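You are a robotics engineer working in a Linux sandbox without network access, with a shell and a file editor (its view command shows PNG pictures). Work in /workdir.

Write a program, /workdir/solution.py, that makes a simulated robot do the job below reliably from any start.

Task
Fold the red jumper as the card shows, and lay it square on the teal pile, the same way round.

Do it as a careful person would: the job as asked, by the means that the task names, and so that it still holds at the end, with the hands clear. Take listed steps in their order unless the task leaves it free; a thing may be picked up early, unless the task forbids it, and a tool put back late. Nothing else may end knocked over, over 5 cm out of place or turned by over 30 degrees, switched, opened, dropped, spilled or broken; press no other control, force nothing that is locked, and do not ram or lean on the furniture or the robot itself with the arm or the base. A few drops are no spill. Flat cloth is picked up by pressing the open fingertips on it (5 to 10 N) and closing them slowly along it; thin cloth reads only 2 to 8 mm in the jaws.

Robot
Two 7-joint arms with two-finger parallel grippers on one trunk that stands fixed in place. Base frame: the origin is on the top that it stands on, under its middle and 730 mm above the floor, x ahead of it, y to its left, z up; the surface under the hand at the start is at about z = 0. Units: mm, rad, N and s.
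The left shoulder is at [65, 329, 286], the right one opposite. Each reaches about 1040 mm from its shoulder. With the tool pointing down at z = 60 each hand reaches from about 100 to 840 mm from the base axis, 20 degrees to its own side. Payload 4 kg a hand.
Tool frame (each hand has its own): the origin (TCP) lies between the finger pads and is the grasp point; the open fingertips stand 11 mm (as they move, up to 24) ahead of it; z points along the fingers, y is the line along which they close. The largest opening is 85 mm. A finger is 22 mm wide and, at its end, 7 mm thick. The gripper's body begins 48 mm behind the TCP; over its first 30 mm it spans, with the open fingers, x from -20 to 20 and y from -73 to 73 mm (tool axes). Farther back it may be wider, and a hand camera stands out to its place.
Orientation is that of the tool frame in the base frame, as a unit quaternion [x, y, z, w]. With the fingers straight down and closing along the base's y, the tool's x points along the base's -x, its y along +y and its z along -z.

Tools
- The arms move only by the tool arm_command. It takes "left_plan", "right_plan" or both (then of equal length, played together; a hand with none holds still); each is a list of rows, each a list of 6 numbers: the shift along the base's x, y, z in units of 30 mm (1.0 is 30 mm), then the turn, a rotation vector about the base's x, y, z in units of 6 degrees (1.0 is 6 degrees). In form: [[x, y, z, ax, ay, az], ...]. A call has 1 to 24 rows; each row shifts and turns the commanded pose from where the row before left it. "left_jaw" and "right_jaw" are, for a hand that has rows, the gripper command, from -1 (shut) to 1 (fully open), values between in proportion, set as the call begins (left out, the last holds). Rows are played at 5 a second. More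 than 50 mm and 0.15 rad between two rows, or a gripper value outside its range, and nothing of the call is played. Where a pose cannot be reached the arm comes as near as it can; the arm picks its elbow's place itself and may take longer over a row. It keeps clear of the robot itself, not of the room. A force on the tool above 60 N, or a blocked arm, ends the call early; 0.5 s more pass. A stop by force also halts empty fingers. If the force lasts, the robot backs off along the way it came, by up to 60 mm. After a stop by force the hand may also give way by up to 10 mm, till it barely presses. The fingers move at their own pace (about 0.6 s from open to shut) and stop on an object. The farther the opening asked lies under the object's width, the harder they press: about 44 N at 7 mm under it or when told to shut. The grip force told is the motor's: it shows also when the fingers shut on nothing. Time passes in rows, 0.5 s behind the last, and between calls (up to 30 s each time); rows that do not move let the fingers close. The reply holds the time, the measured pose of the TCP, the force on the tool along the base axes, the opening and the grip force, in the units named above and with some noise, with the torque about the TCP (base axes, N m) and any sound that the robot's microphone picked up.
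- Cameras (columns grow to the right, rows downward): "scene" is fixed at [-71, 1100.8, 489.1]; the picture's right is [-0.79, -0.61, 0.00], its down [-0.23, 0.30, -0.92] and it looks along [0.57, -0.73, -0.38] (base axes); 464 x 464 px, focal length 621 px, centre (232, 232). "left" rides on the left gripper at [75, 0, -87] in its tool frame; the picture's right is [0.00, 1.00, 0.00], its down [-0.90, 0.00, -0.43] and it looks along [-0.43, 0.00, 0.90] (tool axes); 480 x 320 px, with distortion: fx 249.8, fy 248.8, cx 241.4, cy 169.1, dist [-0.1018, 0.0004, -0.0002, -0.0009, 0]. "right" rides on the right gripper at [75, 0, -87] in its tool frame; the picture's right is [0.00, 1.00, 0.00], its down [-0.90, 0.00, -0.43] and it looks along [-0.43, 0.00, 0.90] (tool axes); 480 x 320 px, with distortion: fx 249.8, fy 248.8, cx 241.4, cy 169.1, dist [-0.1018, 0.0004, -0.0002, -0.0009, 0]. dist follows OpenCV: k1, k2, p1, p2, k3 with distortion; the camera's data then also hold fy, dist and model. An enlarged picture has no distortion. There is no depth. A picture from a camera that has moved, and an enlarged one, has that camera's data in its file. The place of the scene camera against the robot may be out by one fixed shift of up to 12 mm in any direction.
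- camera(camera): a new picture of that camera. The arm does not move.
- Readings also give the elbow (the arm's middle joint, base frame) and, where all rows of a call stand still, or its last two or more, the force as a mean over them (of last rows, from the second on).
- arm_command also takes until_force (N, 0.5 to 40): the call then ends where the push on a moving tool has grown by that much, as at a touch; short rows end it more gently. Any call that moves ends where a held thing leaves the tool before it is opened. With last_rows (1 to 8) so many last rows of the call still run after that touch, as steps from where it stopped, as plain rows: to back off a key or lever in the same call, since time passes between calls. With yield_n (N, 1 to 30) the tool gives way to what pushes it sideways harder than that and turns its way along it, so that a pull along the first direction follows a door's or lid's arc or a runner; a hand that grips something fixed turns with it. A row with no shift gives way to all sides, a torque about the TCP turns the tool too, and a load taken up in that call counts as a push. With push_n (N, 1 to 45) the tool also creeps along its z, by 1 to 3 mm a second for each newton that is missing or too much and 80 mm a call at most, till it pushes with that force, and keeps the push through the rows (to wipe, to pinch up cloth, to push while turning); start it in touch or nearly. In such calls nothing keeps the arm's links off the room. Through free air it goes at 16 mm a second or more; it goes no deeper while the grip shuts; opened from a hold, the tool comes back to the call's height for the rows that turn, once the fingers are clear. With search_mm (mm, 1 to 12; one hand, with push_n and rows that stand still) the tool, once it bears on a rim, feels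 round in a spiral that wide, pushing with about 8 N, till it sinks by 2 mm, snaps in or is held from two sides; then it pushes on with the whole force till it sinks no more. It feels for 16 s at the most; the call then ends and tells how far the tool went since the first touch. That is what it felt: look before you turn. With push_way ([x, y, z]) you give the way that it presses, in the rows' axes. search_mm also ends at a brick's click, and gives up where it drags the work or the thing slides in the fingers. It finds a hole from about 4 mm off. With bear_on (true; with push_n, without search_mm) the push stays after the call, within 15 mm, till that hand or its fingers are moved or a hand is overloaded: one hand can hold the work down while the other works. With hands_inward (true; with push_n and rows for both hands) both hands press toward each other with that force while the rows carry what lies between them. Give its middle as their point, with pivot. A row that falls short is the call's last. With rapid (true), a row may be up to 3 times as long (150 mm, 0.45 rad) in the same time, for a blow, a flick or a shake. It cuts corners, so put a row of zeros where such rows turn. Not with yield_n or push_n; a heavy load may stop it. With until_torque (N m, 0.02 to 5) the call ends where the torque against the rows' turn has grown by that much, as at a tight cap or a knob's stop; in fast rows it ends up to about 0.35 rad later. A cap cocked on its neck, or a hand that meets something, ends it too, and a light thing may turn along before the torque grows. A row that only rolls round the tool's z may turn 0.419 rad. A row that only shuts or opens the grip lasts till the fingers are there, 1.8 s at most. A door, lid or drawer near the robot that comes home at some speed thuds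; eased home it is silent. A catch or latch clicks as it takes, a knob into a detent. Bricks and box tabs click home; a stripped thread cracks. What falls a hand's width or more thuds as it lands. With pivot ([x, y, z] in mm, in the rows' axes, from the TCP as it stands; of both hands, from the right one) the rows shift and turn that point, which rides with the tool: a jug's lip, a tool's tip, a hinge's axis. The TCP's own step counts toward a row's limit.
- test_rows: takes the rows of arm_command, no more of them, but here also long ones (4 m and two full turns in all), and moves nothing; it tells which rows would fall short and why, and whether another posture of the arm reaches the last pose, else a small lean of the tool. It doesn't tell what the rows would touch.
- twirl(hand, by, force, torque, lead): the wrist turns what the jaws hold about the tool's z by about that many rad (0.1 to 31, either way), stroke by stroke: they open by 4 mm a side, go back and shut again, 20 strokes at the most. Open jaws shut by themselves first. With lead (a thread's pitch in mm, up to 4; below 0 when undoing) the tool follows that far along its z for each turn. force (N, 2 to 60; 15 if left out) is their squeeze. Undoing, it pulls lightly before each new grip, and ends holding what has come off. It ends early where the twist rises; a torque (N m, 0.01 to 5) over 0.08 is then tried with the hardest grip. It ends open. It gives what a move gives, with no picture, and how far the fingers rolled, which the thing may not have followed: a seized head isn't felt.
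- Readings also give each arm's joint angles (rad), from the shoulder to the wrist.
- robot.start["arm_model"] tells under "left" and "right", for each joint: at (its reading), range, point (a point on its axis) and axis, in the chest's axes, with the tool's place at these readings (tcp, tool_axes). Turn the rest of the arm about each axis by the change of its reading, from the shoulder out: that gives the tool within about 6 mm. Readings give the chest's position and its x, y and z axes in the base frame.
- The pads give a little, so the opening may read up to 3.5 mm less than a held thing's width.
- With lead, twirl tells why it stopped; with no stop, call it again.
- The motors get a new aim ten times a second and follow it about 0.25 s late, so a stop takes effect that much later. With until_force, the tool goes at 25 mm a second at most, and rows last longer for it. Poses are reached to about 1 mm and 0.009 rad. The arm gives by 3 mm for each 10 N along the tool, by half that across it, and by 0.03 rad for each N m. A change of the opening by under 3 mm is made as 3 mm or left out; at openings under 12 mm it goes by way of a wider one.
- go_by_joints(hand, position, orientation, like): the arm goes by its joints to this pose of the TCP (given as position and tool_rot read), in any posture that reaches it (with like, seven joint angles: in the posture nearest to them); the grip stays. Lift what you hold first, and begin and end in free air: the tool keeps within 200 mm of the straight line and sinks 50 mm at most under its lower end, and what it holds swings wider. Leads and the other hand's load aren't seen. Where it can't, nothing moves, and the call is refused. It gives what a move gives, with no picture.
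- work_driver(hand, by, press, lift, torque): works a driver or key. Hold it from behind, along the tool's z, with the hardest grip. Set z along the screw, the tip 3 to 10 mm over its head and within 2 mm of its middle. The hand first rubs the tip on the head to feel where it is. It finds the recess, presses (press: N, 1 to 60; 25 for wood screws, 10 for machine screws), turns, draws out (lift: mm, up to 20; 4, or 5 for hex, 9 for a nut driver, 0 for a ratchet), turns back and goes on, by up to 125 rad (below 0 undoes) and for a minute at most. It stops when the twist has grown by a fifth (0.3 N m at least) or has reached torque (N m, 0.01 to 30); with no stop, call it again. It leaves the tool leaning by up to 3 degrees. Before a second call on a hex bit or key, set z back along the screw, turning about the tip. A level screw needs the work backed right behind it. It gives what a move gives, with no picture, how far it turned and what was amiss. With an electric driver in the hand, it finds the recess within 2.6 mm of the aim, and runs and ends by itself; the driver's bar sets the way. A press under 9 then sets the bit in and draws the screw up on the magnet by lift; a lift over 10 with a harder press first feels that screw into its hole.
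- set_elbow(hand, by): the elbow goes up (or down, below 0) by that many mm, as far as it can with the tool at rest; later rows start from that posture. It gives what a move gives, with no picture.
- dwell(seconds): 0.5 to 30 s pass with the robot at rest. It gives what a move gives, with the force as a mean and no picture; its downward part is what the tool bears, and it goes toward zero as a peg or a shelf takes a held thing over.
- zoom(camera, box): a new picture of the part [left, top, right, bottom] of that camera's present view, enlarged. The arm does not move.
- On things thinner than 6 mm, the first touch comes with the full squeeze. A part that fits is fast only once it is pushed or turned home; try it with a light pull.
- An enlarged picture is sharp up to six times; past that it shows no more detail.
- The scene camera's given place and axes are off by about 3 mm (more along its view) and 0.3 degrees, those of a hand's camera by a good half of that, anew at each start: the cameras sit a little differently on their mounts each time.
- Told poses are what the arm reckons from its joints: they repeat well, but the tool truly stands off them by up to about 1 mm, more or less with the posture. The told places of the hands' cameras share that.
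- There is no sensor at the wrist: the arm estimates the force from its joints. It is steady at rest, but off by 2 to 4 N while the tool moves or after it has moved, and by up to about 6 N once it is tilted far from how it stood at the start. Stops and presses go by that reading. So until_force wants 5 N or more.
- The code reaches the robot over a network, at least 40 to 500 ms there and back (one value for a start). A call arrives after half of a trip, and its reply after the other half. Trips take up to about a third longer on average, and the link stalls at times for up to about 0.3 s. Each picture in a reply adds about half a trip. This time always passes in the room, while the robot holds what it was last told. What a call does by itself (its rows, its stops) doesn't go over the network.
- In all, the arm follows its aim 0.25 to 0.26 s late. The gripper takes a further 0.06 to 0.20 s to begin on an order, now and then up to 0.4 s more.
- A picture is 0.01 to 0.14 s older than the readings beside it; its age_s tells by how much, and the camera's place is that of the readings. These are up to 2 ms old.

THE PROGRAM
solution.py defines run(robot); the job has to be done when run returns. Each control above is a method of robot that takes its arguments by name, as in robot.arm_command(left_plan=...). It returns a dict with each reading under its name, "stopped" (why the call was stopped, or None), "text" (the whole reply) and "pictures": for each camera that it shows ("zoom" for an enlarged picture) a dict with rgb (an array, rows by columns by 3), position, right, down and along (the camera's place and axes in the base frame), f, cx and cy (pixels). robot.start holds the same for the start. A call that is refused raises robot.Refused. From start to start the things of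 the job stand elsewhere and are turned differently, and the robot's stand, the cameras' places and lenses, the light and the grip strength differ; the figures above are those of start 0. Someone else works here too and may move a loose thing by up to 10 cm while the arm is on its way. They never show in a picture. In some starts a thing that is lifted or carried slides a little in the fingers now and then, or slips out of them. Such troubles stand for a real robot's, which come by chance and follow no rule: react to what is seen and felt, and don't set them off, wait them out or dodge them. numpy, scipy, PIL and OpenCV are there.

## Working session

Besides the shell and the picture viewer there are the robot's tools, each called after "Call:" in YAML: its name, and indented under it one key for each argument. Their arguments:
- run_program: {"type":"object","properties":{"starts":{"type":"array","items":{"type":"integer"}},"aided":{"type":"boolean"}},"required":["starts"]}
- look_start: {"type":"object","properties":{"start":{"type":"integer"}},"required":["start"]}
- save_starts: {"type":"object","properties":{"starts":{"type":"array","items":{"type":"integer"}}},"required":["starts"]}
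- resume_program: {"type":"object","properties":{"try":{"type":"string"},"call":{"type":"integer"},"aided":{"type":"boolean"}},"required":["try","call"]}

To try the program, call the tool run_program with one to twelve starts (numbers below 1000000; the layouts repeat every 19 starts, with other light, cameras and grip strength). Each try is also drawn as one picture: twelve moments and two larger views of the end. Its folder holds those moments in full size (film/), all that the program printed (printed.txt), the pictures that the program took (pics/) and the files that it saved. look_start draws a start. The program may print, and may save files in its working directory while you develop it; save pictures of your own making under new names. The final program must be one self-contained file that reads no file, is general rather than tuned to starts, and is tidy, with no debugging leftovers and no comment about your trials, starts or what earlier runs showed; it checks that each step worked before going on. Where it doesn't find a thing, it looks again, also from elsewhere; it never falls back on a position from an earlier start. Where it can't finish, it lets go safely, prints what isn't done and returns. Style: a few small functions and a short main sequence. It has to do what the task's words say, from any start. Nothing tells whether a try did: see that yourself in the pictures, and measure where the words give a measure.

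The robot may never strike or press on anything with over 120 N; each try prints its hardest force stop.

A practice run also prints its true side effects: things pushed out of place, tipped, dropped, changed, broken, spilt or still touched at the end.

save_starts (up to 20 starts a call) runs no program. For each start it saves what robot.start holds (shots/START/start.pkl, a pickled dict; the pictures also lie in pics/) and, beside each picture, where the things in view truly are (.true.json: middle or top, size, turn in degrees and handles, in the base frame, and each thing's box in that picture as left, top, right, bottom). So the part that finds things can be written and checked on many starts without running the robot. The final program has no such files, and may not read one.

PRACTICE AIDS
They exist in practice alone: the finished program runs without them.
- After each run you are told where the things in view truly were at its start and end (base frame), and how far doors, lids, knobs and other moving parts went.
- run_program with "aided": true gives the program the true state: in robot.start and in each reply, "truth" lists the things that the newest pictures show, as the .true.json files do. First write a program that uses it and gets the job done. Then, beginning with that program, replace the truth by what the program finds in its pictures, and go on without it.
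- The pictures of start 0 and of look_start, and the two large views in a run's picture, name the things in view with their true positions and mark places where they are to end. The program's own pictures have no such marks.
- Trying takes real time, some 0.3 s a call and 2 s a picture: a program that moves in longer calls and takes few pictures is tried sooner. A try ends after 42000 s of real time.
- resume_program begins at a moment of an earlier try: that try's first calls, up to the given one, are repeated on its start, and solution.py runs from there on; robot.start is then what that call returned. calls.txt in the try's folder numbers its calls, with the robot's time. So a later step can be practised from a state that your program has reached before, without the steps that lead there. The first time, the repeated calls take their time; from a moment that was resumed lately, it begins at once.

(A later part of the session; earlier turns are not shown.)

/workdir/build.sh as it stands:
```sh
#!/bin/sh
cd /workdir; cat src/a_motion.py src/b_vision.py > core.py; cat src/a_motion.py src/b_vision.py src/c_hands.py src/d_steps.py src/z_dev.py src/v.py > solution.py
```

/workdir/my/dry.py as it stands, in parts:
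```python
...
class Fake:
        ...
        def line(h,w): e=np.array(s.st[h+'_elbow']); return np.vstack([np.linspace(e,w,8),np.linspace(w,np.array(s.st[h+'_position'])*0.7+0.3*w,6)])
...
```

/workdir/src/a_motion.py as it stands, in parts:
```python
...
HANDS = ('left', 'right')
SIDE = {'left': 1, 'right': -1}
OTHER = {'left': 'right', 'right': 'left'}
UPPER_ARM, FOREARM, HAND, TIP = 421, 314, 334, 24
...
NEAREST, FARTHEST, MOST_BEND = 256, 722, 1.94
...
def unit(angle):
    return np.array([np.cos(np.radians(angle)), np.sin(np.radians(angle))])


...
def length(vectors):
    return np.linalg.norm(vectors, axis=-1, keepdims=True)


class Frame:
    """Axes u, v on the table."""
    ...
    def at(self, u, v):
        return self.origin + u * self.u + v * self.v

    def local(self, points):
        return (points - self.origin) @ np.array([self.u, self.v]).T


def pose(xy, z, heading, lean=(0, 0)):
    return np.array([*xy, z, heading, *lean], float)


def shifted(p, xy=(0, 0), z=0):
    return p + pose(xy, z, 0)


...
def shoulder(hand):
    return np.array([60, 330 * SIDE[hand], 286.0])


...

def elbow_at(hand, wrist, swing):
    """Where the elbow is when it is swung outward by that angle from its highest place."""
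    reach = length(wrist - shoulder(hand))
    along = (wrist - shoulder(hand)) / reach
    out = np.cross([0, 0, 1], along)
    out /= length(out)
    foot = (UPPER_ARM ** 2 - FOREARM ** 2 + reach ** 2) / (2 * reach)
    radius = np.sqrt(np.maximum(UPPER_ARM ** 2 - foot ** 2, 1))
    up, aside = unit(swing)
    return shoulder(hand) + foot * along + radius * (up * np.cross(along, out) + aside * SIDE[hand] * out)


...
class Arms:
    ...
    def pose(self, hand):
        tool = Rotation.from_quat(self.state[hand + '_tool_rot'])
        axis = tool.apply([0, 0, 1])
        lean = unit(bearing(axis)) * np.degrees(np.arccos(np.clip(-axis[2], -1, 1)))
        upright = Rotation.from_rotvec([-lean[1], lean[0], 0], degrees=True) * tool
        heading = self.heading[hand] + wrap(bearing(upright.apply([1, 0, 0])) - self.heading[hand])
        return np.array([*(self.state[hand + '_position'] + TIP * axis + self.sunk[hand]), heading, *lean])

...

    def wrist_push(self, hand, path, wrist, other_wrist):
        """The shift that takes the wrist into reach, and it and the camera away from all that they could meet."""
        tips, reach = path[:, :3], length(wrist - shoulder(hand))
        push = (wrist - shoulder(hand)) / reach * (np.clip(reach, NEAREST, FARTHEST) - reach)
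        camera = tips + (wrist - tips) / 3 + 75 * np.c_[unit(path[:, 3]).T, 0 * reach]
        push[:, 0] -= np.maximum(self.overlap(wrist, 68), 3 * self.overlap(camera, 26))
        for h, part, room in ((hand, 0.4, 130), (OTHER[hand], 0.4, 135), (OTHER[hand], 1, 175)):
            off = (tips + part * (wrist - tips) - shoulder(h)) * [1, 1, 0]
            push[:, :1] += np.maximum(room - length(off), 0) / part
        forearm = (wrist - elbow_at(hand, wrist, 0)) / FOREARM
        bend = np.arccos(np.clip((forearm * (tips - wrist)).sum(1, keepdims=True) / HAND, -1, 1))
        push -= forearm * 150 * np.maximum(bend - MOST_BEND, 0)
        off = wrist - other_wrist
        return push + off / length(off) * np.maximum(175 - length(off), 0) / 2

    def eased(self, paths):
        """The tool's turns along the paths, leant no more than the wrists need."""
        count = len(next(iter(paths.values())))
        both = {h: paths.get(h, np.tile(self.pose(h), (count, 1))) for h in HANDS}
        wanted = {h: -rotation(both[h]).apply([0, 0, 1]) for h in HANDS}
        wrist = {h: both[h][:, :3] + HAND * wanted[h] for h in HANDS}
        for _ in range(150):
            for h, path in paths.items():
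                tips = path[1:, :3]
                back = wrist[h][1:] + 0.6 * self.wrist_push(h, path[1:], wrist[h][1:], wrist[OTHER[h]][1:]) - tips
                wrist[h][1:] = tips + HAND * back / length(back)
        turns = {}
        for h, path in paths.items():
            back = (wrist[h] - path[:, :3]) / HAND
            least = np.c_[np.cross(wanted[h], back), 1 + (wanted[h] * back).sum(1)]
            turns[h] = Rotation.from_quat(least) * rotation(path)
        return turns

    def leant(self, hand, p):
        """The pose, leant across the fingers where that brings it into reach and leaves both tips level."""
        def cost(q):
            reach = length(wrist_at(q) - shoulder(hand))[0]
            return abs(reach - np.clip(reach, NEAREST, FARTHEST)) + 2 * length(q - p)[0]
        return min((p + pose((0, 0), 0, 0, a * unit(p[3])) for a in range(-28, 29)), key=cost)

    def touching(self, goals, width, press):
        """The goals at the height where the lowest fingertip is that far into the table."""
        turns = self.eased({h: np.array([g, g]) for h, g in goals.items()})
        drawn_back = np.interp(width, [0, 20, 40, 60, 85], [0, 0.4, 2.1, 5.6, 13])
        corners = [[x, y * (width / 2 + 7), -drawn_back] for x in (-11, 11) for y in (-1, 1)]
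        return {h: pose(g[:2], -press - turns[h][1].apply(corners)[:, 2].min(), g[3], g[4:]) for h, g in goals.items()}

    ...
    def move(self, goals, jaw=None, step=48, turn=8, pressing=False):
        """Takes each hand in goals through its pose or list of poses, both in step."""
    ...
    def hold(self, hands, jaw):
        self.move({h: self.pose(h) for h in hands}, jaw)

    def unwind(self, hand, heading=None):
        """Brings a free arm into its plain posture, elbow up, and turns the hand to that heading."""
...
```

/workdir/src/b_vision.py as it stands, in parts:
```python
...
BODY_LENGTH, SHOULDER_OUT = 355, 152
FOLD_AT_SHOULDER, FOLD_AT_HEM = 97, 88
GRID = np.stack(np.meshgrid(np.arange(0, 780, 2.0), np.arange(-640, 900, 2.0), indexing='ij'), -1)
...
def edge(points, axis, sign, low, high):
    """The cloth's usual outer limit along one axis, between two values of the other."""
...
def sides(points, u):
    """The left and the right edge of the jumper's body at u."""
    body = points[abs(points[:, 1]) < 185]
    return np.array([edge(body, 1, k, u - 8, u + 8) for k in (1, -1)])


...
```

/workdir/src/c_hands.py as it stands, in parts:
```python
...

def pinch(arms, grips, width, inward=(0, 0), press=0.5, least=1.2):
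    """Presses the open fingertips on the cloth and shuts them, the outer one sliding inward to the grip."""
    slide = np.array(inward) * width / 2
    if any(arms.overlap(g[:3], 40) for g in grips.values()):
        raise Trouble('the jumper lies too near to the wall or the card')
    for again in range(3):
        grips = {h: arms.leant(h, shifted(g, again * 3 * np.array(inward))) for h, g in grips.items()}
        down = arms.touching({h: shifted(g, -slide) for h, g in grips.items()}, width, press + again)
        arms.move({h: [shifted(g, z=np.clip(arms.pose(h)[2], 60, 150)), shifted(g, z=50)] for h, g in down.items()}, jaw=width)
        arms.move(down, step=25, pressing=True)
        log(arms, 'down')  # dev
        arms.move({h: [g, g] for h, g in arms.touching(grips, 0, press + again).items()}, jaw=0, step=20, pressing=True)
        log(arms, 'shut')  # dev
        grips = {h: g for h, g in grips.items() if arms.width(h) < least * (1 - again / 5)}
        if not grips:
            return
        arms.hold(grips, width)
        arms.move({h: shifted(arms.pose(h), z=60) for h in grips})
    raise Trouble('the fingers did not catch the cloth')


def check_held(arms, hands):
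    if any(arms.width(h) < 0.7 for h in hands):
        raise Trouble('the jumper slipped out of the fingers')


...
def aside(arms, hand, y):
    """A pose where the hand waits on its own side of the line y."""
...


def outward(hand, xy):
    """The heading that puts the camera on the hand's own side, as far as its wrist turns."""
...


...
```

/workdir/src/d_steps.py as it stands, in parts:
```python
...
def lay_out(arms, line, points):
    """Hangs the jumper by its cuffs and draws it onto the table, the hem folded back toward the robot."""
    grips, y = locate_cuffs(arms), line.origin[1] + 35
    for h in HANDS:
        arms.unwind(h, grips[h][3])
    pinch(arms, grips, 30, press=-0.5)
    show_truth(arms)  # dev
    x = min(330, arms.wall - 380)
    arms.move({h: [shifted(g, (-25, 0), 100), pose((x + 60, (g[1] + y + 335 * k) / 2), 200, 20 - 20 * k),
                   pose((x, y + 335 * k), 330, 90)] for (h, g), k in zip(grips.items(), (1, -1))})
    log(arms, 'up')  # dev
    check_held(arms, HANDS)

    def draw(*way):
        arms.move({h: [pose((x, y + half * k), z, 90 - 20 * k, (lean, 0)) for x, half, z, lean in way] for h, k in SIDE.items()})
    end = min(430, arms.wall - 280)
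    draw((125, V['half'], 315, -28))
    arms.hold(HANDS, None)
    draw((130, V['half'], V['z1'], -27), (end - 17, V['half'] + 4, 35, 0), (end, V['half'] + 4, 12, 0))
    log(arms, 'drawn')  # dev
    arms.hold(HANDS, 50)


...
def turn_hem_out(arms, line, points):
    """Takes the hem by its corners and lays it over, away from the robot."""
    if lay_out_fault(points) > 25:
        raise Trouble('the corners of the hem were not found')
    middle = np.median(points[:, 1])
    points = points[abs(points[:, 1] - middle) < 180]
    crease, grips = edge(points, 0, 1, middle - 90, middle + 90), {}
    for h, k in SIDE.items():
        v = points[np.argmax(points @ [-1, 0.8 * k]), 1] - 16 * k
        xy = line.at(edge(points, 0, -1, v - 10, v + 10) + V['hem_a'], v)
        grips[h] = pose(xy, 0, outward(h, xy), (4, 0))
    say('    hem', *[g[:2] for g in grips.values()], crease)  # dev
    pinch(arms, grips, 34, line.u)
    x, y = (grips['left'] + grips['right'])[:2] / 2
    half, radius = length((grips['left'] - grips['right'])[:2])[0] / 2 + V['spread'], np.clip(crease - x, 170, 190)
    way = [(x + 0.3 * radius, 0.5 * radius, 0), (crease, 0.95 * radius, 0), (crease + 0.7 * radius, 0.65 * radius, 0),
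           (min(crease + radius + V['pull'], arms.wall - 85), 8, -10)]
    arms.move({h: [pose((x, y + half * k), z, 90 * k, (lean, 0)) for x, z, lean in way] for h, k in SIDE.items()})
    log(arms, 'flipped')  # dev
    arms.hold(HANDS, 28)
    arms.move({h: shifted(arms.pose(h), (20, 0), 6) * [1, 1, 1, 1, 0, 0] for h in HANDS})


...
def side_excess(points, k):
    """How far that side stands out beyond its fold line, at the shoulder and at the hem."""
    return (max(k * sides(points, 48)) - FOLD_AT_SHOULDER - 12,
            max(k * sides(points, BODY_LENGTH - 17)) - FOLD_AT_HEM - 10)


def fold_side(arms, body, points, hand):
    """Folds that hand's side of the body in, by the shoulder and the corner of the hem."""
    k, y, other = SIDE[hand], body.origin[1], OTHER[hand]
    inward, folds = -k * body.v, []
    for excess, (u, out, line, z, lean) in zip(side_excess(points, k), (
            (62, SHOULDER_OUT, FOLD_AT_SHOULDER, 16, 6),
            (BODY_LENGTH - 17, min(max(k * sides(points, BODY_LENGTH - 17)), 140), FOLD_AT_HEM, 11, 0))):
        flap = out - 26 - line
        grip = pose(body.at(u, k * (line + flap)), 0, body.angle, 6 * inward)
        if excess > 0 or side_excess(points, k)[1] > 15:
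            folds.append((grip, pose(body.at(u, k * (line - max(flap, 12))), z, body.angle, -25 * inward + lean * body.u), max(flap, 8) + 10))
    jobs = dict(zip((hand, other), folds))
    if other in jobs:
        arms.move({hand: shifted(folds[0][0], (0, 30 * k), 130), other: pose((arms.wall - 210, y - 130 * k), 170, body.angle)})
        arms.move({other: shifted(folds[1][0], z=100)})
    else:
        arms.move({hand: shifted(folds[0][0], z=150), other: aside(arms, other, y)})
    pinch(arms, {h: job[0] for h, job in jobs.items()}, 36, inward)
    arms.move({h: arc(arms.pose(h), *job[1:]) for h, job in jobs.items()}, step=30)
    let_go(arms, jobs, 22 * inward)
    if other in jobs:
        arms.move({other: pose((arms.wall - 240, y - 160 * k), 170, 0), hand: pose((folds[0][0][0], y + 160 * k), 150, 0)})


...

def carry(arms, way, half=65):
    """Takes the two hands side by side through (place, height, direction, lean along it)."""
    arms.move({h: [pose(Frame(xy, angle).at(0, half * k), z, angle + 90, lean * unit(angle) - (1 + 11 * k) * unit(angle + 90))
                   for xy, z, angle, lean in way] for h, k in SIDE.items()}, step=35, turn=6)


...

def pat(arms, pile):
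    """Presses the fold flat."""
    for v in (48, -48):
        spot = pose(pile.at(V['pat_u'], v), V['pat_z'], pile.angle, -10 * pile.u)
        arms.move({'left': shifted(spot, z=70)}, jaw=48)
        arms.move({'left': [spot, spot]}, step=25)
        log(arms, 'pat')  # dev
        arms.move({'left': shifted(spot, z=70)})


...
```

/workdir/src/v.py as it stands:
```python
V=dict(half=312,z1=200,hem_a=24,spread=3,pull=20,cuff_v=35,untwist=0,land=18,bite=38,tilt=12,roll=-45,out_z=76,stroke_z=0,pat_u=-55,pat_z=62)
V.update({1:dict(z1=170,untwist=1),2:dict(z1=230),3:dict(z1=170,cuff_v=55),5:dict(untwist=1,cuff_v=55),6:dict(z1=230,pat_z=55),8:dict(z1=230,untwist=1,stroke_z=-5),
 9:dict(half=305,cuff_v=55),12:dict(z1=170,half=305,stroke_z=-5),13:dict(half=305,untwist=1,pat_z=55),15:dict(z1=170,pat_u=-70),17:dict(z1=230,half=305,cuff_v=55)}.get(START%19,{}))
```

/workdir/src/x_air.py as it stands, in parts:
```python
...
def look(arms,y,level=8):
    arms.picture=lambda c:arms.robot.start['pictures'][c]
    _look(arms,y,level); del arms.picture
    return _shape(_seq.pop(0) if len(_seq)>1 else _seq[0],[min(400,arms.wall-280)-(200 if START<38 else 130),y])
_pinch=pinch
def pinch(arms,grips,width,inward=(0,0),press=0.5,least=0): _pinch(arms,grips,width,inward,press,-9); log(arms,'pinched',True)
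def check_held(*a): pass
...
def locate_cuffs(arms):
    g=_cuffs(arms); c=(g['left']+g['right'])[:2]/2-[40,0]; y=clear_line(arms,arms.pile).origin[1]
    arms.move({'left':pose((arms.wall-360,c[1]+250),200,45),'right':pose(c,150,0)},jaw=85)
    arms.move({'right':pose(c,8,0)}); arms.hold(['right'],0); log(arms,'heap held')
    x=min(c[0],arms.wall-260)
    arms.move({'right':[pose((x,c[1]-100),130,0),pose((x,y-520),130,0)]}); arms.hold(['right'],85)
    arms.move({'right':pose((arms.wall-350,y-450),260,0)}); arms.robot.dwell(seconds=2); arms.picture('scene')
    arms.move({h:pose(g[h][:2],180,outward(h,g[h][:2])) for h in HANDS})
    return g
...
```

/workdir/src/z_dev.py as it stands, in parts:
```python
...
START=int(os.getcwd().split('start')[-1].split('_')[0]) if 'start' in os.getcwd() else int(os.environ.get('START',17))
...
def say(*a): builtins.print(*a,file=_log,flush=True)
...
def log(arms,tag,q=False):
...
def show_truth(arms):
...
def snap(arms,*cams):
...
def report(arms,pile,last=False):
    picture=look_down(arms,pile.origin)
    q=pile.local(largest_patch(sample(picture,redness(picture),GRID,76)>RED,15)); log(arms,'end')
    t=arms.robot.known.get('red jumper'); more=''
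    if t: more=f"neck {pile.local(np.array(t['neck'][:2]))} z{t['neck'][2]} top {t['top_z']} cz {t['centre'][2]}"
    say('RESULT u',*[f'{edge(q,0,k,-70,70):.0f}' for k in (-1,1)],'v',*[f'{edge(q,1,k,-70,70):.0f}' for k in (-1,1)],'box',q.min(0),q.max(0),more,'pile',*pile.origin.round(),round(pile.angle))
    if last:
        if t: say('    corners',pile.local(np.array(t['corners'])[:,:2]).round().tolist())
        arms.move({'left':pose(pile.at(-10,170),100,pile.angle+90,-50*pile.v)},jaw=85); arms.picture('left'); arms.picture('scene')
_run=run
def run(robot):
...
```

View /workdir/my/m.png

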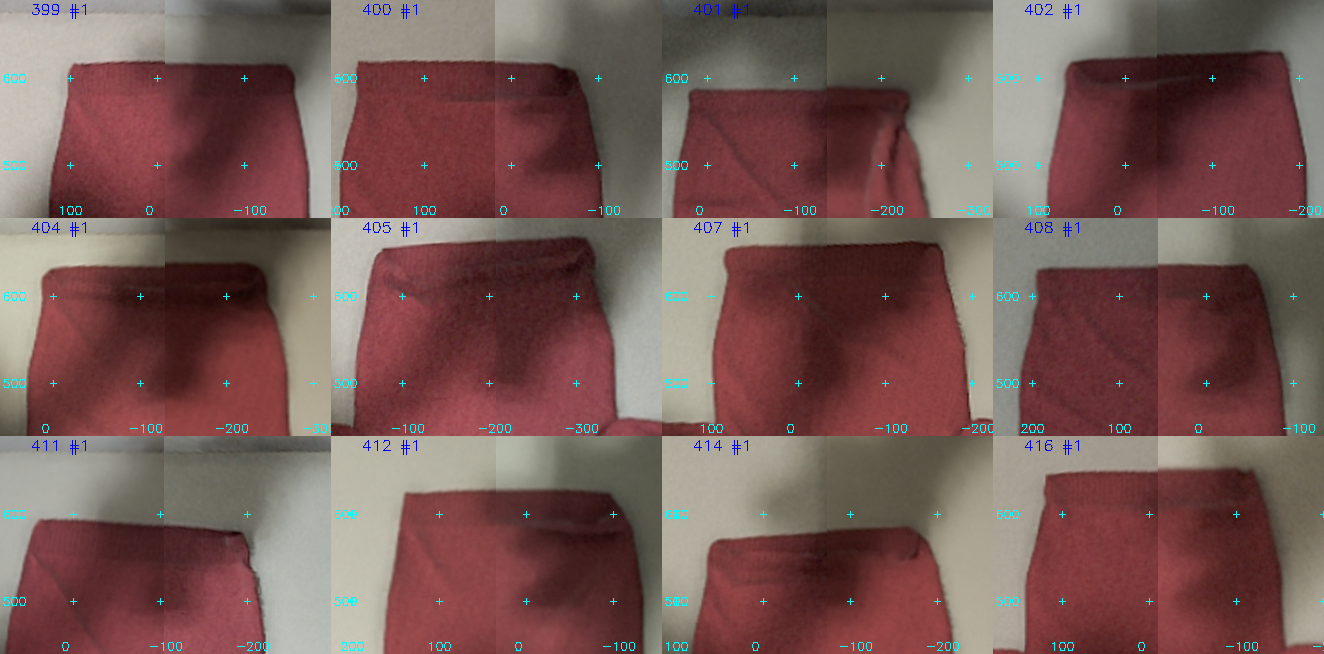

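```bash
cd /workdir && python3 - <<'E'
import re
def sub(f,a,b):
    s=open(f).read(); assert s.count(a)==1,(f,a,s.count(a)); open(f,'w').write(s.replace(a,b))
A,B,C,D='src/a_motion.py','src/b_vision.py','src/c_hands.py','src/d_steps.py'
sub(A,'''def elbow_at(hand, wrist, swing):''','''def hand_parts(path, wrist):
    """The middles of the gripper's body and of its camera."""
    body = path[:, :3] + (wrist - path[:, :3]) / 3
    return body, body + 75 * np.c_[unit(path[:, 3]).T, 0 * path[:, 3]]


def drawn_back(width):
    """How far the open fingertips stand behind the shut ones."""
    return np.interp(width, [0, 20, 40, 60, 85], [0, 0.4, 2.1, 5.6, 13])


def elbow_at(hand, wrist, swing):''')
sub(A,'''    def wrist_push(self, hand, path, wrist, other_wrist):
        """The shift that takes the wrist into reach, and it and the camera away from all that they could meet."""
        tips, reach = path[:, :3], length(wrist - shoulder(hand))
        push = (wrist - shoulder(hand)) / reach * (np.clip(reach, NEAREST, FARTHEST) - reach)
        camera = tips + (wrist - tips) / 3 + 75 * np.c_[unit(path[:, 3]).T, 0 * reach]
''','''    def wrist_push(self, hand, paths, wrists):
        """The shift that takes the wrist into reach, and it and the camera away from all that they could meet."""
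        tips, wrist = paths[hand][:, :3], wrists[hand]
        (body, camera), (other_body, other_camera) = (hand_parts(paths[h], wrists[h]) for h in (hand, OTHER[hand]))
        reach = length(wrist - shoulder(hand))
        push = (wrist - shoulder(hand)) / reach * (np.clip(reach, NEAREST, FARTHEST) - reach)
''')
sub(A,'''        off = wrist - other_wrist
        return push + off / length(off) * np.maximum(175 - length(off), 0) / 2
''','''        for off, room in ((wrist - wrists[OTHER[hand]], 175), (camera - other_body, 88), (body - other_camera, 88)):
            push += off / length(off) * np.maximum(room - length(off), 0) * 88 / room
        return push
''')
sub(A,'''                tips = path[1:, :3]
                back = wrist[h][1:] + 0.6 * self.wrist_push(h, path[1:], wrist[h][1:], wrist[OTHER[h]][1:]) - tips
                wrist[h][1:] = tips + HAND * back / length(back)
''','''                back = wrist[h] + 0.6 * self.wrist_push(h, both, wrist) - path[:, :3]
                wrist[h][1:] = (path[:, :3] + HAND * back / length(back))[1:]
''')
sub(A,'''        drawn_back = np.interp(width, [0, 20, 40, 60, 85], [0, 0.4, 2.1, 5.6, 13])
        corners = [[x, y * (width / 2 + 7), -drawn_back] for''','''        corners = [[x, y * (width / 2 + 7), -drawn_back(width)] for''')
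sub(B,'FOLD_AT_SHOULDER, FOLD_AT_HEM = 97, 88','FOLD_AT_SHOULDER, FOLD_AT_HEM = 89, 80')
sub(C,"def pinch(arms, grips, width, inward=(0, 0), press=0.5, least=1.2):","def pinch(arms, grips, width, inward=(0, 0), press=0.5):")
sub(C,"if arms.width(h) < least * (1 - again / 5)}","if arms.width(h) < 1.2}")
sub(C,'''    show_truth(arms)  # dev
    return largest''','''    show_truth(arms)  # dev
    arms.move({h: shifted(arms.pose(h), z=-210) for h in HANDS})
    return largest''')
sub(D,'''    crease, grips = edge(points, 0, 1, middle - 90, middle + 90), {}
''','''    crease, grips = edge(points, 0, 1, middle - 90, middle + 90), {}
    outer = 'left' if line.at(0, middle)[1] > 0 else 'right'
''')
sub(D,"grips[h] = pose(xy, 0, outward(h, xy), (4, 0))","grips[h] = pose(xy, 0, outward(h, xy) if h == outer else 90 * SIDE[outer], (4, 0))")
sub(D,'''           (min(crease + radius + V['pull'], arms.wall - 85), 8, -10)]
    arms.move({h: [pose((x, y + half * k), z, 90 * k, (lean, 0)) for x, z, lean in way] for h, k in SIDE.items()})
    log(arms, 'flipped')  # dev
    arms.hold(HANDS, 28)
    arms.move({h: shifted(arms.pose(h), (20, 0), 6) * [1, 1, 1, 1, 0, 0] for h in HANDS})
''','''           (min(crease + radius + V['pull'], arms.wall - 100), 8, -10)]

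    def draw(*way):
        arms.move({h: [pose((x, y + half * k), z, 90 * SIDE[outer], (lean, 0)) for x, z, lean in way] for h, k in SIDE.items()})
    draw(*way)
    log(arms, 'flipped')  # dev
    arms.hold(HANDS, 22)
    draw(*[(way[-1][0] + x, V['flip_z'], 0) for x in (12, 24, 36)])
''')
sub(D,'''    return (max(k * sides(points, 48)) - FOLD_AT_SHOULDER - 12,
            max(k * sides(points, BODY_LENGTH - 17)) - FOLD_AT_HEM - 10)''','''    return (max(k * sides(points, 48)) - FOLD_AT_SHOULDER - 18,
            max(k * sides(points, BODY_LENGTH - 17)) - FOLD_AT_HEM - 18)''')
sub(D,"if excess > 0 or side_excess(points, k)[1] > 15:","if excess > 0 or side_excess(points, k)[1] > 0:")
s=open(D).read()
a=s.index("def carry(arms"); b=s.index("def pat(arms")
s=s[:a]+'''def carry(arms, way):
    """Takes the two hands side by side through (place, height, direction, lean along it)."""
    arms.move({h: [pose(Frame(xy, angle).at(0, 64 * k), z, angle + 90, lean * unit(angle) - (1 + 11 * k) * unit(angle + 90))
                   for xy, z, angle, lean in way] for h, k in SIDE.items()}, step=35, turn=6)


def take_packet(arms, packet, width):
    """Pinches all layers at the collar end, one hand after the other so that each can stand upright."""
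    grips = {h: pose(packet.at(0, 64 * k), 0, packet.angle + 90, V['tilt'] * packet.u) for h, k in SIDE.items()}
    second, first = sorted(HANDS, key=lambda h: length(grips[h][:2] - shoulder(h)[:2])[0])
    arms.move({h: pose((arms.wall - 380, packet.origin[1] + 160 * k), 170, 90 if k > 0 else 0) for h, k in SIDE.items()})
    arms.unwind('right', 90)
    arms.unwind('left')
    pinch(arms, {first: grips[first]}, width, packet.u, V['press'])
    lean = arms.leant(second, shifted(grips[second], -width / 2 * packet.u))[4:] - 20 * SIDE[first] * packet.v
    arms.move({first: pose(grips[first][:2], 17, packet.angle + 90, lean)})
    pinch(arms, {second: grips[second]}, width, packet.u, V['press'])


def turn_onto_pile(arms, body, points, pile):
    """Lifts the folded jumper by its collar end and lays it over onto the pile, face up."""
    top, end, bite = points[:, 0].min(), edge(points, 0, 1, -40, 40), V['land'] + V['bite']
    middle = (sides(points, top + 90).mean() + sides(points, end - 30).mean()) / 2
    packet, hang = Frame(body.at(top + bite, middle), body.angle), end - top - bite + 5
    take_packet(arms, packet, bite + 4)
    carry(arms, [(packet.at(u, 0), z, packet.angle, 0) for u, z in ((15, 60), (55, 125), (80, 175), (80, 235))])
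    log(arms, 'lifted'); snap(arms, 'left'); show_truth(arms)  # dev
    check_held(arms, HANDS)
    carry(arms, [((max(arms.wall - 400, 250), (packet.origin[1] + pile.origin[1]) / 2), 250, pile.angle / 2, 0),
                 (pile.at(-20, 0), 255, pile.angle, 0), (pile.at(-95, 0), hang + 85, pile.angle, 0)])
    log(arms, 'over'); snap(arms, 'scene')  # dev
    last = hang - (end - top) / 2 - V['short']
    carry(arms, [(pile.at(-95 + on * (last + 95), 0), 70 + up * (hang - 13), pile.angle, V['roll'] * min(1.3 * on, 1))
                 for on, up in ((0.03, 1), (0.3, 0.83), (0.62, 0.55), (0.88, 0.24), (1, 0))])
    log(arms, 'placed'); snap(arms, 'scene'); show_truth(arms)  # dev
    arms.hold(HANDS, 30)
    carry(arms, [(pile.at(last + u, 0), z, pile.angle, lean) for u, z, lean in
                 ((25, V['out_z'], V['out_roll']), (bite + 5, V['out_z'] - 3, V['out_roll']), (bite + 5, 160, -10))])
    arms.move({'right': aside(arms, 'right', pile.origin[1] - 100) + pose((0, 0), 0, 90), 'left': pose(pile.at(0, 40), 240, 90)})


def smooth(arms, pile):
    """Pins the chest with one finger and strokes the collar end out flat with the other."""
    def spread(v, width, z):
        return pose(pile.at(width / 2, v), z - width / 20 - drawn_back(width), pile.angle + 90, -6 * pile.u)
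    for v in V['strokes']:
        arms.move({'left': spread(v, 14, 130)}, jaw=14)
        for width in (14, 38, 62, 85):
            arms.move({'left': spread(v, width, V['stroke_z'])}, jaw=width, step=25, pressing=True)
        log(arms, 'stroked')  # dev
        arms.move({'left': spread(v, 85, 140)})


'''+s[b:]
open(D,'w').write(s)
sub('src/z_dev.py',"""    if last:
        if t: say('    corners',pile.local(np.array(t['corners'])[:,:2]).round().tolist())
""","""    if t: say('    corners',pile.local(np.array(t['corners'])[:,:2]).round().tolist())
    if last:
""")
open('src/v.py','w').write('''V=dict(half=308,z1=180,hem_a=24,spread=3,pull=20,flip_z=7,cuff_v=48,untwist=0,land=30,bite=30,tilt=7,press=1.5,short=6,roll=-45,out_z=76,out_roll=-45,strokes=(0,),stroke_z=67,pat_u=-55,pat_z=58)
V.update({0:dict(flip_z=5,untwist=1),1:dict(out_z=68,out_roll=-15),2:dict(land=18,flip_z=5),5:dict(untwist=1,strokes=(55,0,-55)),6:dict(tilt=11,out_z=68,out_roll=-15,flip_z=5),
 9:dict(land=18,tilt=11,untwist=1),11:dict(bite=24,out_z=68,out_roll=-15),12:dict(tilt=3,press=3,flip_z=5),14:dict(tilt=11,strokes=(55,0,-55),flip_z=5),16:dict(untwist=1,out_z=64,out_roll=-10,flip_z=5),
 17:dict(bite=24,untwist=1,strokes=(55,0,-55)),18:dict(land=40,bite=24)}.get(START%19,{}))
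''')
E
./build.sh && Q=1 python3 my/dry.py 0 1 2 5 6 9 11 12 14 16 17 18 2>&1 | grep -v -E "^variant|tips|fault|frame|hem \[" | cut -c1-220
```

```text
===== 0
   KIN left [343. 306. 340.] [343. 306. 650.] 461 [ 1.13 -0.11  0.93  1.81  0.09  1.4   2.93] gap 347 []
   KIN right [ 180. -123.  174.] [ 157. -107.  483.] 313 [ 0.11  0.12 -1.14  2.31  0.27  0.83 -2.87] gap 211 []
   KIN right [ 216. -124.   55.] [ 201. -113.  364.] 270 [ 0.76  0.45 -0.31  2.45  0.64  0.33 -3.13] gap 218 []
   KIN left [362. 266. 154.] [366. 298. 463.] 355 [-0.3   0.26 -0.49  2.17  0.02  0.74  2.88] gap 623 []
   KIN left [342.  56. 137.] [259. 109. 431.] 330 [ 0.49  0.31 -0.42  2.25  0.67  0.36 -3.05] gap 167 []
   KIN left [259.  77. 146.] [183. 108. 445.] 300 [ 0.53  0.2  -0.62  2.35  0.64  0.51  3.03] gap 173 []
   KIN left [252.  54. 171.] [214.  54. 479.] 371 [ 0.63  0.24 -0.52  2.12  0.33  0.78 -2.93] gap 237 []
   KIN left [281.  54.  23.] [243.  54. 331.] 334 [ 0.81  0.62 -0.24  2.24  0.83  0.33  2.92] gap 233 []
   KIN left [287.  61.  54.] [266. 150. 350.] 281 [ 0.5   0.51 -0.28  2.41 -2.04  0.04 -0.27] gap 163 []
rows 712
===== 1
   KIN left [195. 137. 176.] [172. 105. 484.] 320 [ 0.17  0.13 -1.03  2.29  0.28  0.88 -2.86] gap 191 []
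   KIN left [180. 136.  58.] [155. 103. 365.] 258 [ 0.93  0.44 -0.32  2.48  0.68  0.39  2.95] gap 192 []
   KIN left [292. 171.  24.] [292. 204. 333.] 268 [ 0.31  0.57 -0.26  2.45  0.51  0.1  -1.03] gap 220 []
   KIN left [362. 300. 154.] [366. 332. 463.] 354 [-0.42  0.26 -0.5   2.18  0.02  0.75  2.88] gap 622 []
   KIN left [342.  91. 137.] [259. 144. 431.] 308 [ 0.35  0.27 -0.48  2.33  0.66  0.32 -2.98] gap 167 []
   KIN left [262. 105. 141.] [187. 121. 441.] 290 [ 0.47  0.2  -0.64  2.38  0.65  0.53  3.06] gap 170 []
   KIN right [281. -48.  39.] [ 244. -154.  328.] 258 [ 0.57  0.58 -0.25  2.48 -3.03  0.24 -2.45] gap 320 []
   KIN left [252.  88. 105.] [214.  88. 413.] 314 [ 0.69  0.34 -0.39  2.31  0.49  0.51 -3.06] gap 185 []
   KIN left [287.  90.  43.] [262. 111. 352.] 305 [ 0.62  0.53 -0.27  2.33  0.69  0.24 -3.09] gap 177 []
   KIN right [414. 609.  83.] [338. 330. 194.] 722 [ 1.15  1.54 -0.14  0.38 -1.15  0.1   1.76] gap 268 []
   KIN right [438. 615. 152.] [340. 334. 238.] 722 [ 1.15  1.48 -0.14  0.38 -1.46  0.03  2.33] gap 277 []
rows 719
===== 2
   KIN right [ 206. -244.  179.] [ 188. -153.  475.] 288 [-0.42  0.11 -1.46  2.39  0.36  1.01 -2.85] gap 172 []
   KIN right [ 181. -239.  109.] [ 171. -128.  398.] 256 [ 0.72  0.3  -0.43  2.49  0.45  0.76 -3.12] gap 168 []
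   KIN right [ 199. -239.   26.] [ 201. -118.  311.] 256 [ 0.81  0.65 -0.23  2.49  0.76  0.5   2.91] gap 166 []
   KIN left [365. -70. 148.] [293. -17. 445.] 447 [ 0.77  0.48 -0.28  1.86  0.44  0.58 -2.92] gap 167 []
   KIN right [ 284. -197.   47.] [ 258. -184.  356.] 256 [ 0.41  0.47 -0.3   2.49  0.96  0.27  3.09] gap 143 []
   KIN left [256. -54. 140.] [168. -14. 435.] 390 [ 1.01  0.4  -0.33  2.06  0.69  0.6   2.86] gap 153 []
   KIN left [271. -40. 179.] [246. -40. 488.] 461 [ 0.87  0.41 -0.32  1.81  0.25  0.92 -2.89] gap 260 []
   KIN left [252. -72.  38.] [214. -72. 346.] 435 [ 1.06  0.69 -0.22  1.91  0.49  0.57  3.08] gap 241 []
   KIN left [281. -62.  34.] [244.  64. 315.] 325 [ 0.8   0.66 -0.23  2.27 -3.13  0.19  0.61] gap 320 []
   KIN left [286. -61.  49.] [258.  79. 324.] 322 [ 0.73  0.63 -0.24  2.28 -2.73  0.2   0.26] gap 164 []
rows 710
===== 5
   KIN right [ 207. -238.  179.] [ 189. -149.  475.] 291 [-0.34  0.11 -1.39  2.38  0.36  1.01 -2.86] gap 172 []
   KIN right [ 181. -234.  108.] [ 168. -127.  399.] 256 [ 0.72  0.3  -0.44  2.49  0.45  0.75 -3.13] gap 169 []
   KIN right [ 199. -233.   26.] [ 198. -116.  313.] 256 [ 0.82  0.64 -0.23  2.49  0.77  0.49  2.9 ] gap 167 []
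   KIN left [365. -63. 148.] [293. -10. 445.] 442 [ 0.76  0.47 -0.29  1.88  0.44  0.57 -2.92] gap 167 []
   KIN right [ 284. -190.   47.] [ 252. -175.  355.] 256 [ 0.45  0.48 -0.3   2.49  1.03  0.28  2.98] gap 142 []
   KIN left [257. -47. 140.] [169.  -7. 435.] 384 [ 1.    0.39 -0.34  2.08  0.7   0.6   2.86] gap 152 []
   KIN left [272. -32. 179.] [247. -32. 488.] 455 [ 0.85  0.4  -0.33  1.84  0.25  0.91 -2.88] gap 261 []
   KIN left [252. -64.  38.] [214. -64. 346.] 427 [ 1.05  0.68 -0.22  1.93  0.5   0.55  3.07] gap 242 []
   KIN left [281. -55.  34.] [244.  68. 317.] 322 [ 0.79  0.65 -0.23  2.28  3.12  0.18  0.65] gap 318 []
   KIN left [286. -53.  49.] [258.  84. 326.] 319 [ 0.72  0.62 -0.24  2.29 -2.73  0.19  0.27] gap 166 []
rows 711
===== 6
   KIN right [ 366. -280.  333.] [ 365. -280.  643.] 472 [-1.3   0.09 -1.57  1.77  0.09  1.37  2.85] gap 344 []
   KIN right [ 186. -310.   78.] [ 240. -157.  342.] 256 [ 0.56  0.53 -0.27  2.49  0.52  0.74 -2.96] gap 157 []
   KIN left [215. -91.  55.] [187. -41. 359.] 399 [ 1.07  0.61 -0.24  2.03  0.49  0.37 -0.13] gap 121 []
   KIN left [ 556. -330.  126.] [ 398. -297.  391.] 720 [ 1.05  1.25 -0.15  0.41  0.6   1.17 -1.17] gap 134 []
   KIN left [ 365. -143.  148.] [293. -90. 445.] 506 [ 0.91  0.59 -0.24  1.65  0.41  0.69 -2.95] gap 167 []
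   KIN left [ 261. -127.  140.] [174. -87. 435.] 457 [ 1.12  0.52 -0.27  1.83  0.61  0.7   2.95] gap 177 []
   KIN left [ 281. -120.  177.] [ 253. -120.  486.] 529 [ 1.01  0.56 -0.25  1.56  0.25  1.02 -2.92] gap 266 []
   KIN left [ 252. -144.   38.] [ 214. -144.  346.] 502 [ 1.13  0.79 -0.2   1.66  0.4   0.71  3.14] gap 268 []
   KIN left [ 281. -138.   28.] [244. -56. 325.] 429 [ 0.98  0.73 -0.21  1.92  0.6   0.24  3.03] gap 311 []
   KIN left [ 284. -128.   42.] [255.  72. 277.] 324 [ 0.78  0.78 -0.2   2.27 -2.74  0.56  0.28] gap 152 []
rows 718
===== 9
   KIN left [210. 169. 178.] [191. 119. 483.] 318 [ 0.04  0.12 -1.07  2.29  0.3   0.93 -2.86] gap 174 []
   KIN left [181. 166. 108.] [158. 114. 413.] 269 [ 0.74  0.27 -0.49  2.45  0.43  0.64 -3.14] gap 174 []
   KIN left [217. 168.  55.] [205. 130. 363.] 259 [ 0.7   0.45 -0.31  2.48  0.65  0.39  3.11] gap 201 []
   KIN left [292. 203.  24.] [293. 235. 333.] 256 [ 0.19  0.56 -0.26  2.49  0.56  0.08 -0.97] gap 211 []
   KIN left [362. 332. 154.] [366. 364. 463.] 355 [-0.52  0.26 -0.49  2.17  0.03  0.76  2.87] gap 622 []
   KIN left [342. 123. 137.] [259. 176. 431.] 290 [ 0.2   0.24 -0.54  2.38  0.63  0.28 -2.86] gap 167 []
   KIN left [263. 136. 141.] [201. 138. 445.] 286 [ 0.32  0.18 -0.71  2.39  0.55  0.56 -3.06] gap 166 []
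   KIN right [281. -14.  34.] [244. -85. 334.] 310 [ 0.74  0.59 -0.25  2.32  1.73  0.1  -1.08] gap 301 []
   KIN left [252. 120. 138.] [214. 120. 446.] 306 [ 0.43  0.21 -0.59  2.33  0.4   0.6  -2.9 ] gap 195 []
   KIN left [287. 122.  43.] [262. 143. 352.] 283 [ 0.53  0.51 -0.28  2.41  0.82  0.2  -3.14] gap 177 []
rows 712
===== 11
   KIN right [ 210. -194.  178.] [ 192. -129.  481.] 310 [-0.08  0.12 -1.16  2.32  0.32  0.96 -2.86] gap 175 []
   KIN right [ 181. -191.  108.] [ 159. -120.  409.] 263 [ 0.73  0.27 -0.48  2.47  0.44  0.68  3.13] gap 175 []
   KIN right [ 217. -193.   56.] [ 211. -137.  360.] 256 [ 0.67  0.45 -0.31  2.49  0.64  0.43  3.14] gap 191 []
   KIN left [362. 192. 154.] [366. 224. 463.] 369 [-0.03  0.29 -0.45  2.13  0.03  0.73  2.86] gap 621 []
   KIN right [ 292. -212.   24.] [ 298. -244.  333.] 257 [ 0.15  0.56 -0.26  2.49  0.38  0.09 -0.75] gap 190 []
   KIN left [365. -17. 148.] [293.  36. 445.] 407 [ 0.65  0.41 -0.33  2.    0.44  0.51 -2.87] gap 167 []
   KIN right [ 256. -144.  121.] [ 189. -135.  424.] 271 [ 0.5   0.23 -0.57  2.44  0.68  0.53  3.03] gap 142 []
   KIN left [252. -20. 171.] [214. -20. 479.] 429 [ 0.88  0.36 -0.36  1.93  0.32  0.85 -3.  ] gap 256 []
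   KIN left [252. -20.  21.] [214. -20. 329.] 385 [ 1.    0.67 -0.22  2.07  0.63  0.43  2.96] gap 265 []
   KIN left [281. -11.  39.] [244. 110. 322.] 289 [ 0.69  0.62 -0.24  2.38 -3.03  0.24  0.6 ] gap 327 []
   KIN left [287. -12.  54.] [262.  90. 345.] 319 [ 0.67  0.56 -0.26  2.29 -2.08  0.02 -0.37] gap 168 []
rows 700
===== 12
   KIN right [ 207. -209.  178.] [ 189. -136.  479.] 302 [-0.19  0.11 -1.27  2.34  0.33  0.98 -2.87] gap 175 []
   KIN right [ 181. -206.  108.] [ 159. -126.  407.] 257 [ 0.72  0.27 -0.48  2.49  0.45  0.69  3.12] gap 174 []
   KIN right [ 199. -205.   26.] [ 190. -113.  322.] 256 [ 0.85  0.61 -0.24  2.49  0.79  0.44  2.86] gap 172 []
   KIN left [365. -33. 148.] [293.  20. 445.] 419 [ 0.69  0.43 -0.31  1.96  0.44  0.53 -2.89] gap 167 []
   KIN left [252. -33.  87.] [137.  20. 370.] 330 [ 1.11  0.5  -0.28  2.25  1.32  0.48  2.15] gap 135 []
   KIN left [271.  -4. 179.] [246.  -4. 488.] 432 [ 0.78  0.35 -0.37  1.91  0.26  0.88 -2.86] gap 261 []
   KIN left [252. -36.  38.] [214. -36. 346.] 402 [ 1.01  0.65 -0.23  2.02  0.54  0.5   3.04] gap 241 []
   KIN left [281. -28.  35.] [244.  75. 325.] 317 [ 0.77  0.62 -0.24  2.3   2.82  0.12  0.96] gap 307 []
   KIN left [287. -27.  54.] [262.  85. 341.] 322 [ 0.69  0.58 -0.25  2.28 -2.47  0.05  0.01] gap 169 []
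rows 709
===== 14
   KIN left [194. 137. 176.] [171. 105. 484.] 320 [ 0.17  0.13 -1.04  2.29  0.28  0.88 -2.87] gap 191 []
   KIN left [180. 136.  58.] [155. 103. 365.] 258 [ 0.93  0.44 -0.32  2.48  0.68  0.39  2.95] gap 192 []
   KIN left [292. 171.  24.] [292. 204. 333.] 268 [ 0.31  0.57 -0.26  2.45  0.51  0.1  -1.03] gap 220 []
   KIN left [362. 300. 154.] [366. 332. 463.] 354 [-0.42  0.26 -0.5   2.18  0.02  0.75  2.88] gap 622 []
   KIN left [342.  91. 137.] [259. 144. 431.] 308 [ 0.35  0.27 -0.48  2.33  0.66  0.32 -2.98] gap 167 []
   KIN left [259. 105. 141.] [184. 121. 441.] 288 [ 0.47  0.2  -0.65  2.39  0.65  0.53  3.04] gap 170 []
   KIN right [281. -48.  39.] [ 244. -154.  328.] 258 [ 0.57  0.58 -0.25  2.48 -3.03  0.24 -2.45] gap 308 []
   KIN left [252.  88.  71.] [214.  88. 379.] 302 [ 0.75  0.43 -0.32  2.34  0.66  0.4   3.06] gap 175 []
   KIN left [287.  90.  43.] [262. 111. 352.] 305 [ 0.62  0.53 -0.27  2.33  0.69  0.24 -3.09] gap 177 []
rows 710
===== 16
   KIN right [ 188. -129.  175.] [ 165. -107.  483.] 316 [ 0.11  0.12 -1.11  2.3   0.27  0.85 -2.86] gap 202 []
   KIN right [ 216. -130.   55.] [ 200. -115.  364.] 269 [ 0.75  0.45 -0.31  2.45  0.65  0.34  3.14] gap 212 []
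   KIN left [362. 260. 154.] [366. 292. 463.] 356 [-0.28  0.26 -0.49  2.17  0.02  0.74  2.88] gap 623 []
   KIN left [342.  49. 137.] [259. 102. 431.] 335 [ 0.52  0.32 -0.41  2.24  0.67  0.37 -3.06] gap 167 []
   KIN left [265.  70. 146.] [187. 105. 445.] 303 [ 0.55  0.21 -0.59  2.34  0.66  0.5   3.03] gap 173 []
   KIN left [252.  48. 171.] [214.  48. 479.] 375 [ 0.66  0.25 -0.5   2.11  0.33  0.79 -2.94] gap 254 []
   KIN left [267.  48.  22.] [229.  48. 330.] 332 [ 0.85  0.62 -0.24  2.25  0.84  0.33  2.86] gap 256 []
   KIN left [287.  55.  54.] [264. 146. 350.] 282 [ 0.52  0.52 -0.28  2.41 -2.32  0.04  0.  ] gap 164 []
rows 699
===== 17
   KIN left [415. 465. 290.] [397. 465. 599.] 479 [-0.89  0.19 -0.61  1.75  0.1   1.19 -2.88] gap 475 []
   KIN right [ 180. -123.  174.] [ 157. -107.  483.] 313 [ 0.11  0.12 -1.14  2.31  0.27  0.83 -2.87] gap 211 []
   KIN right [ 216. -124.   55.] [ 201. -113.  364.] 270 [ 0.76  0.45 -0.31  2.45  0.64  0.33 -3.13] gap 218 []
   KIN left [362. 266. 154.] [366. 298. 463.] 355 [-0.3   0.26 -0.49  2.17  0.02  0.74  2.88] gap 622 []
   KIN left [342.  56. 137.] [259. 109. 431.] 330 [ 0.49  0.31 -0.42  2.25  0.67  0.36 -3.05] gap 167 []
   KIN left [265.  77. 146.] [189. 108. 445.] 302 [ 0.52  0.21 -0.61  2.34  0.64  0.51  3.06] gap 173 []
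   KIN left [252.  54. 171.] [214.  54. 479.] 371 [ 0.63  0.24 -0.52  2.12  0.33  0.78 -2.93] gap 257 []
   KIN left [281.  54.  23.] [243.  54. 331.] 334 [ 0.81  0.62 -0.24  2.24  0.83  0.33  2.92] gap 252 []
   KIN left [287.  61.  54.] [266. 150. 350.] 281 [ 0.5   0.51 -0.28  2.41 -2.04  0.04 -0.27] gap 163 []
rows 713
===== 18
   KIN right [ 208. -173.  178.] [ 190. -118.  483.] 317 [ 0.04  0.12 -1.07  2.3   0.3   0.94 -2.88] gap 175 []
   KIN right [ 181. -170.  108.] [ 159. -112.  412.] 271 [ 0.75  0.27 -0.48  2.44  0.42  0.66  3.13] gap 175 []
   KIN right [ 216. -172.   55.] [ 204. -131.  362.] 258 [ 0.7   0.45 -0.31  2.49  0.66  0.4   3.09] gap 194 []
   KIN left [362. 216. 154.] [366. 248. 463.] 363 [-0.12  0.28 -0.46  2.15  0.03  0.73  2.87] gap 623 []
   KIN right [ 292. -207.   24.] [ 294. -238.  333.] 256 [ 0.18  0.56 -0.26  2.49  0.52  0.08 -0.91] gap 205 []
   KIN left [342.   5. 137.] [259.  58. 431.] 366 [ 0.66  0.37 -0.36  2.14  0.65  0.43 -3.11] gap 167 []
   KIN right [ 255. -123.  121.] [ 174. -123.  420.] 272 [ 0.61  0.24 -0.53  2.44  0.8   0.51  2.85] gap 145 []
   KIN left [252.   4. 171.] [214.   4. 479.] 409 [ 0.82  0.32 -0.4   1.99  0.32  0.83 -2.98] gap 238 []
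   KIN left [252.   4.  21.] [214.   4. 329.] 363 [ 0.96  0.65 -0.23  2.15  0.71  0.39  2.91] gap 245 []
   KIN left [281.  12.  39.] [244. 118. 328.] 284 [ 0.67  0.59 -0.25  2.4   3.12  0.18  0.74] gap 308 []
   KIN left [287.  11.  54.] [262. 103. 349.] 310 [ 0.64  0.54 -0.27  2.32  0.03  0.01 -2.45] gap 164 []
rows 699
```

```bash
cd /workdir && python3 - <<'E'
s=open('src/x_air.py').read()
s=s.replace("def pinch(arms,grips,width,inward=(0,0),press=0.5,least=0): _pinch(arms,grips,width,inward,press,-9); log(arms,'pinched',True)",
"def pinch(arms,grips,width,inward=(0,0),press=0.5):\n    arms.width=lambda h:3; _pinch(arms,grips,width,inward,press); del arms.width; log(arms,'pinched',True)")
s=s.replace("pose((x,y-520),130,0)","pose((x,max(y-520,arms.card[1]-1050)),130,0)")
s=s.replace("(200 if START<38 else 130)","(185 if START<38 else 130)")
open('src/x_air.py','w').write(s)
E
./build.sh && cat src/x_air.py >> solution.py; tail -5 solution.py
```

```text
_pile=locate_pile
def locate_pile(arms): arms.pile=_pile(arms); return arms.pile
def snap(*a): pass
def report(arms,*a): log(arms,'end')
def show_truth(a): pass
```

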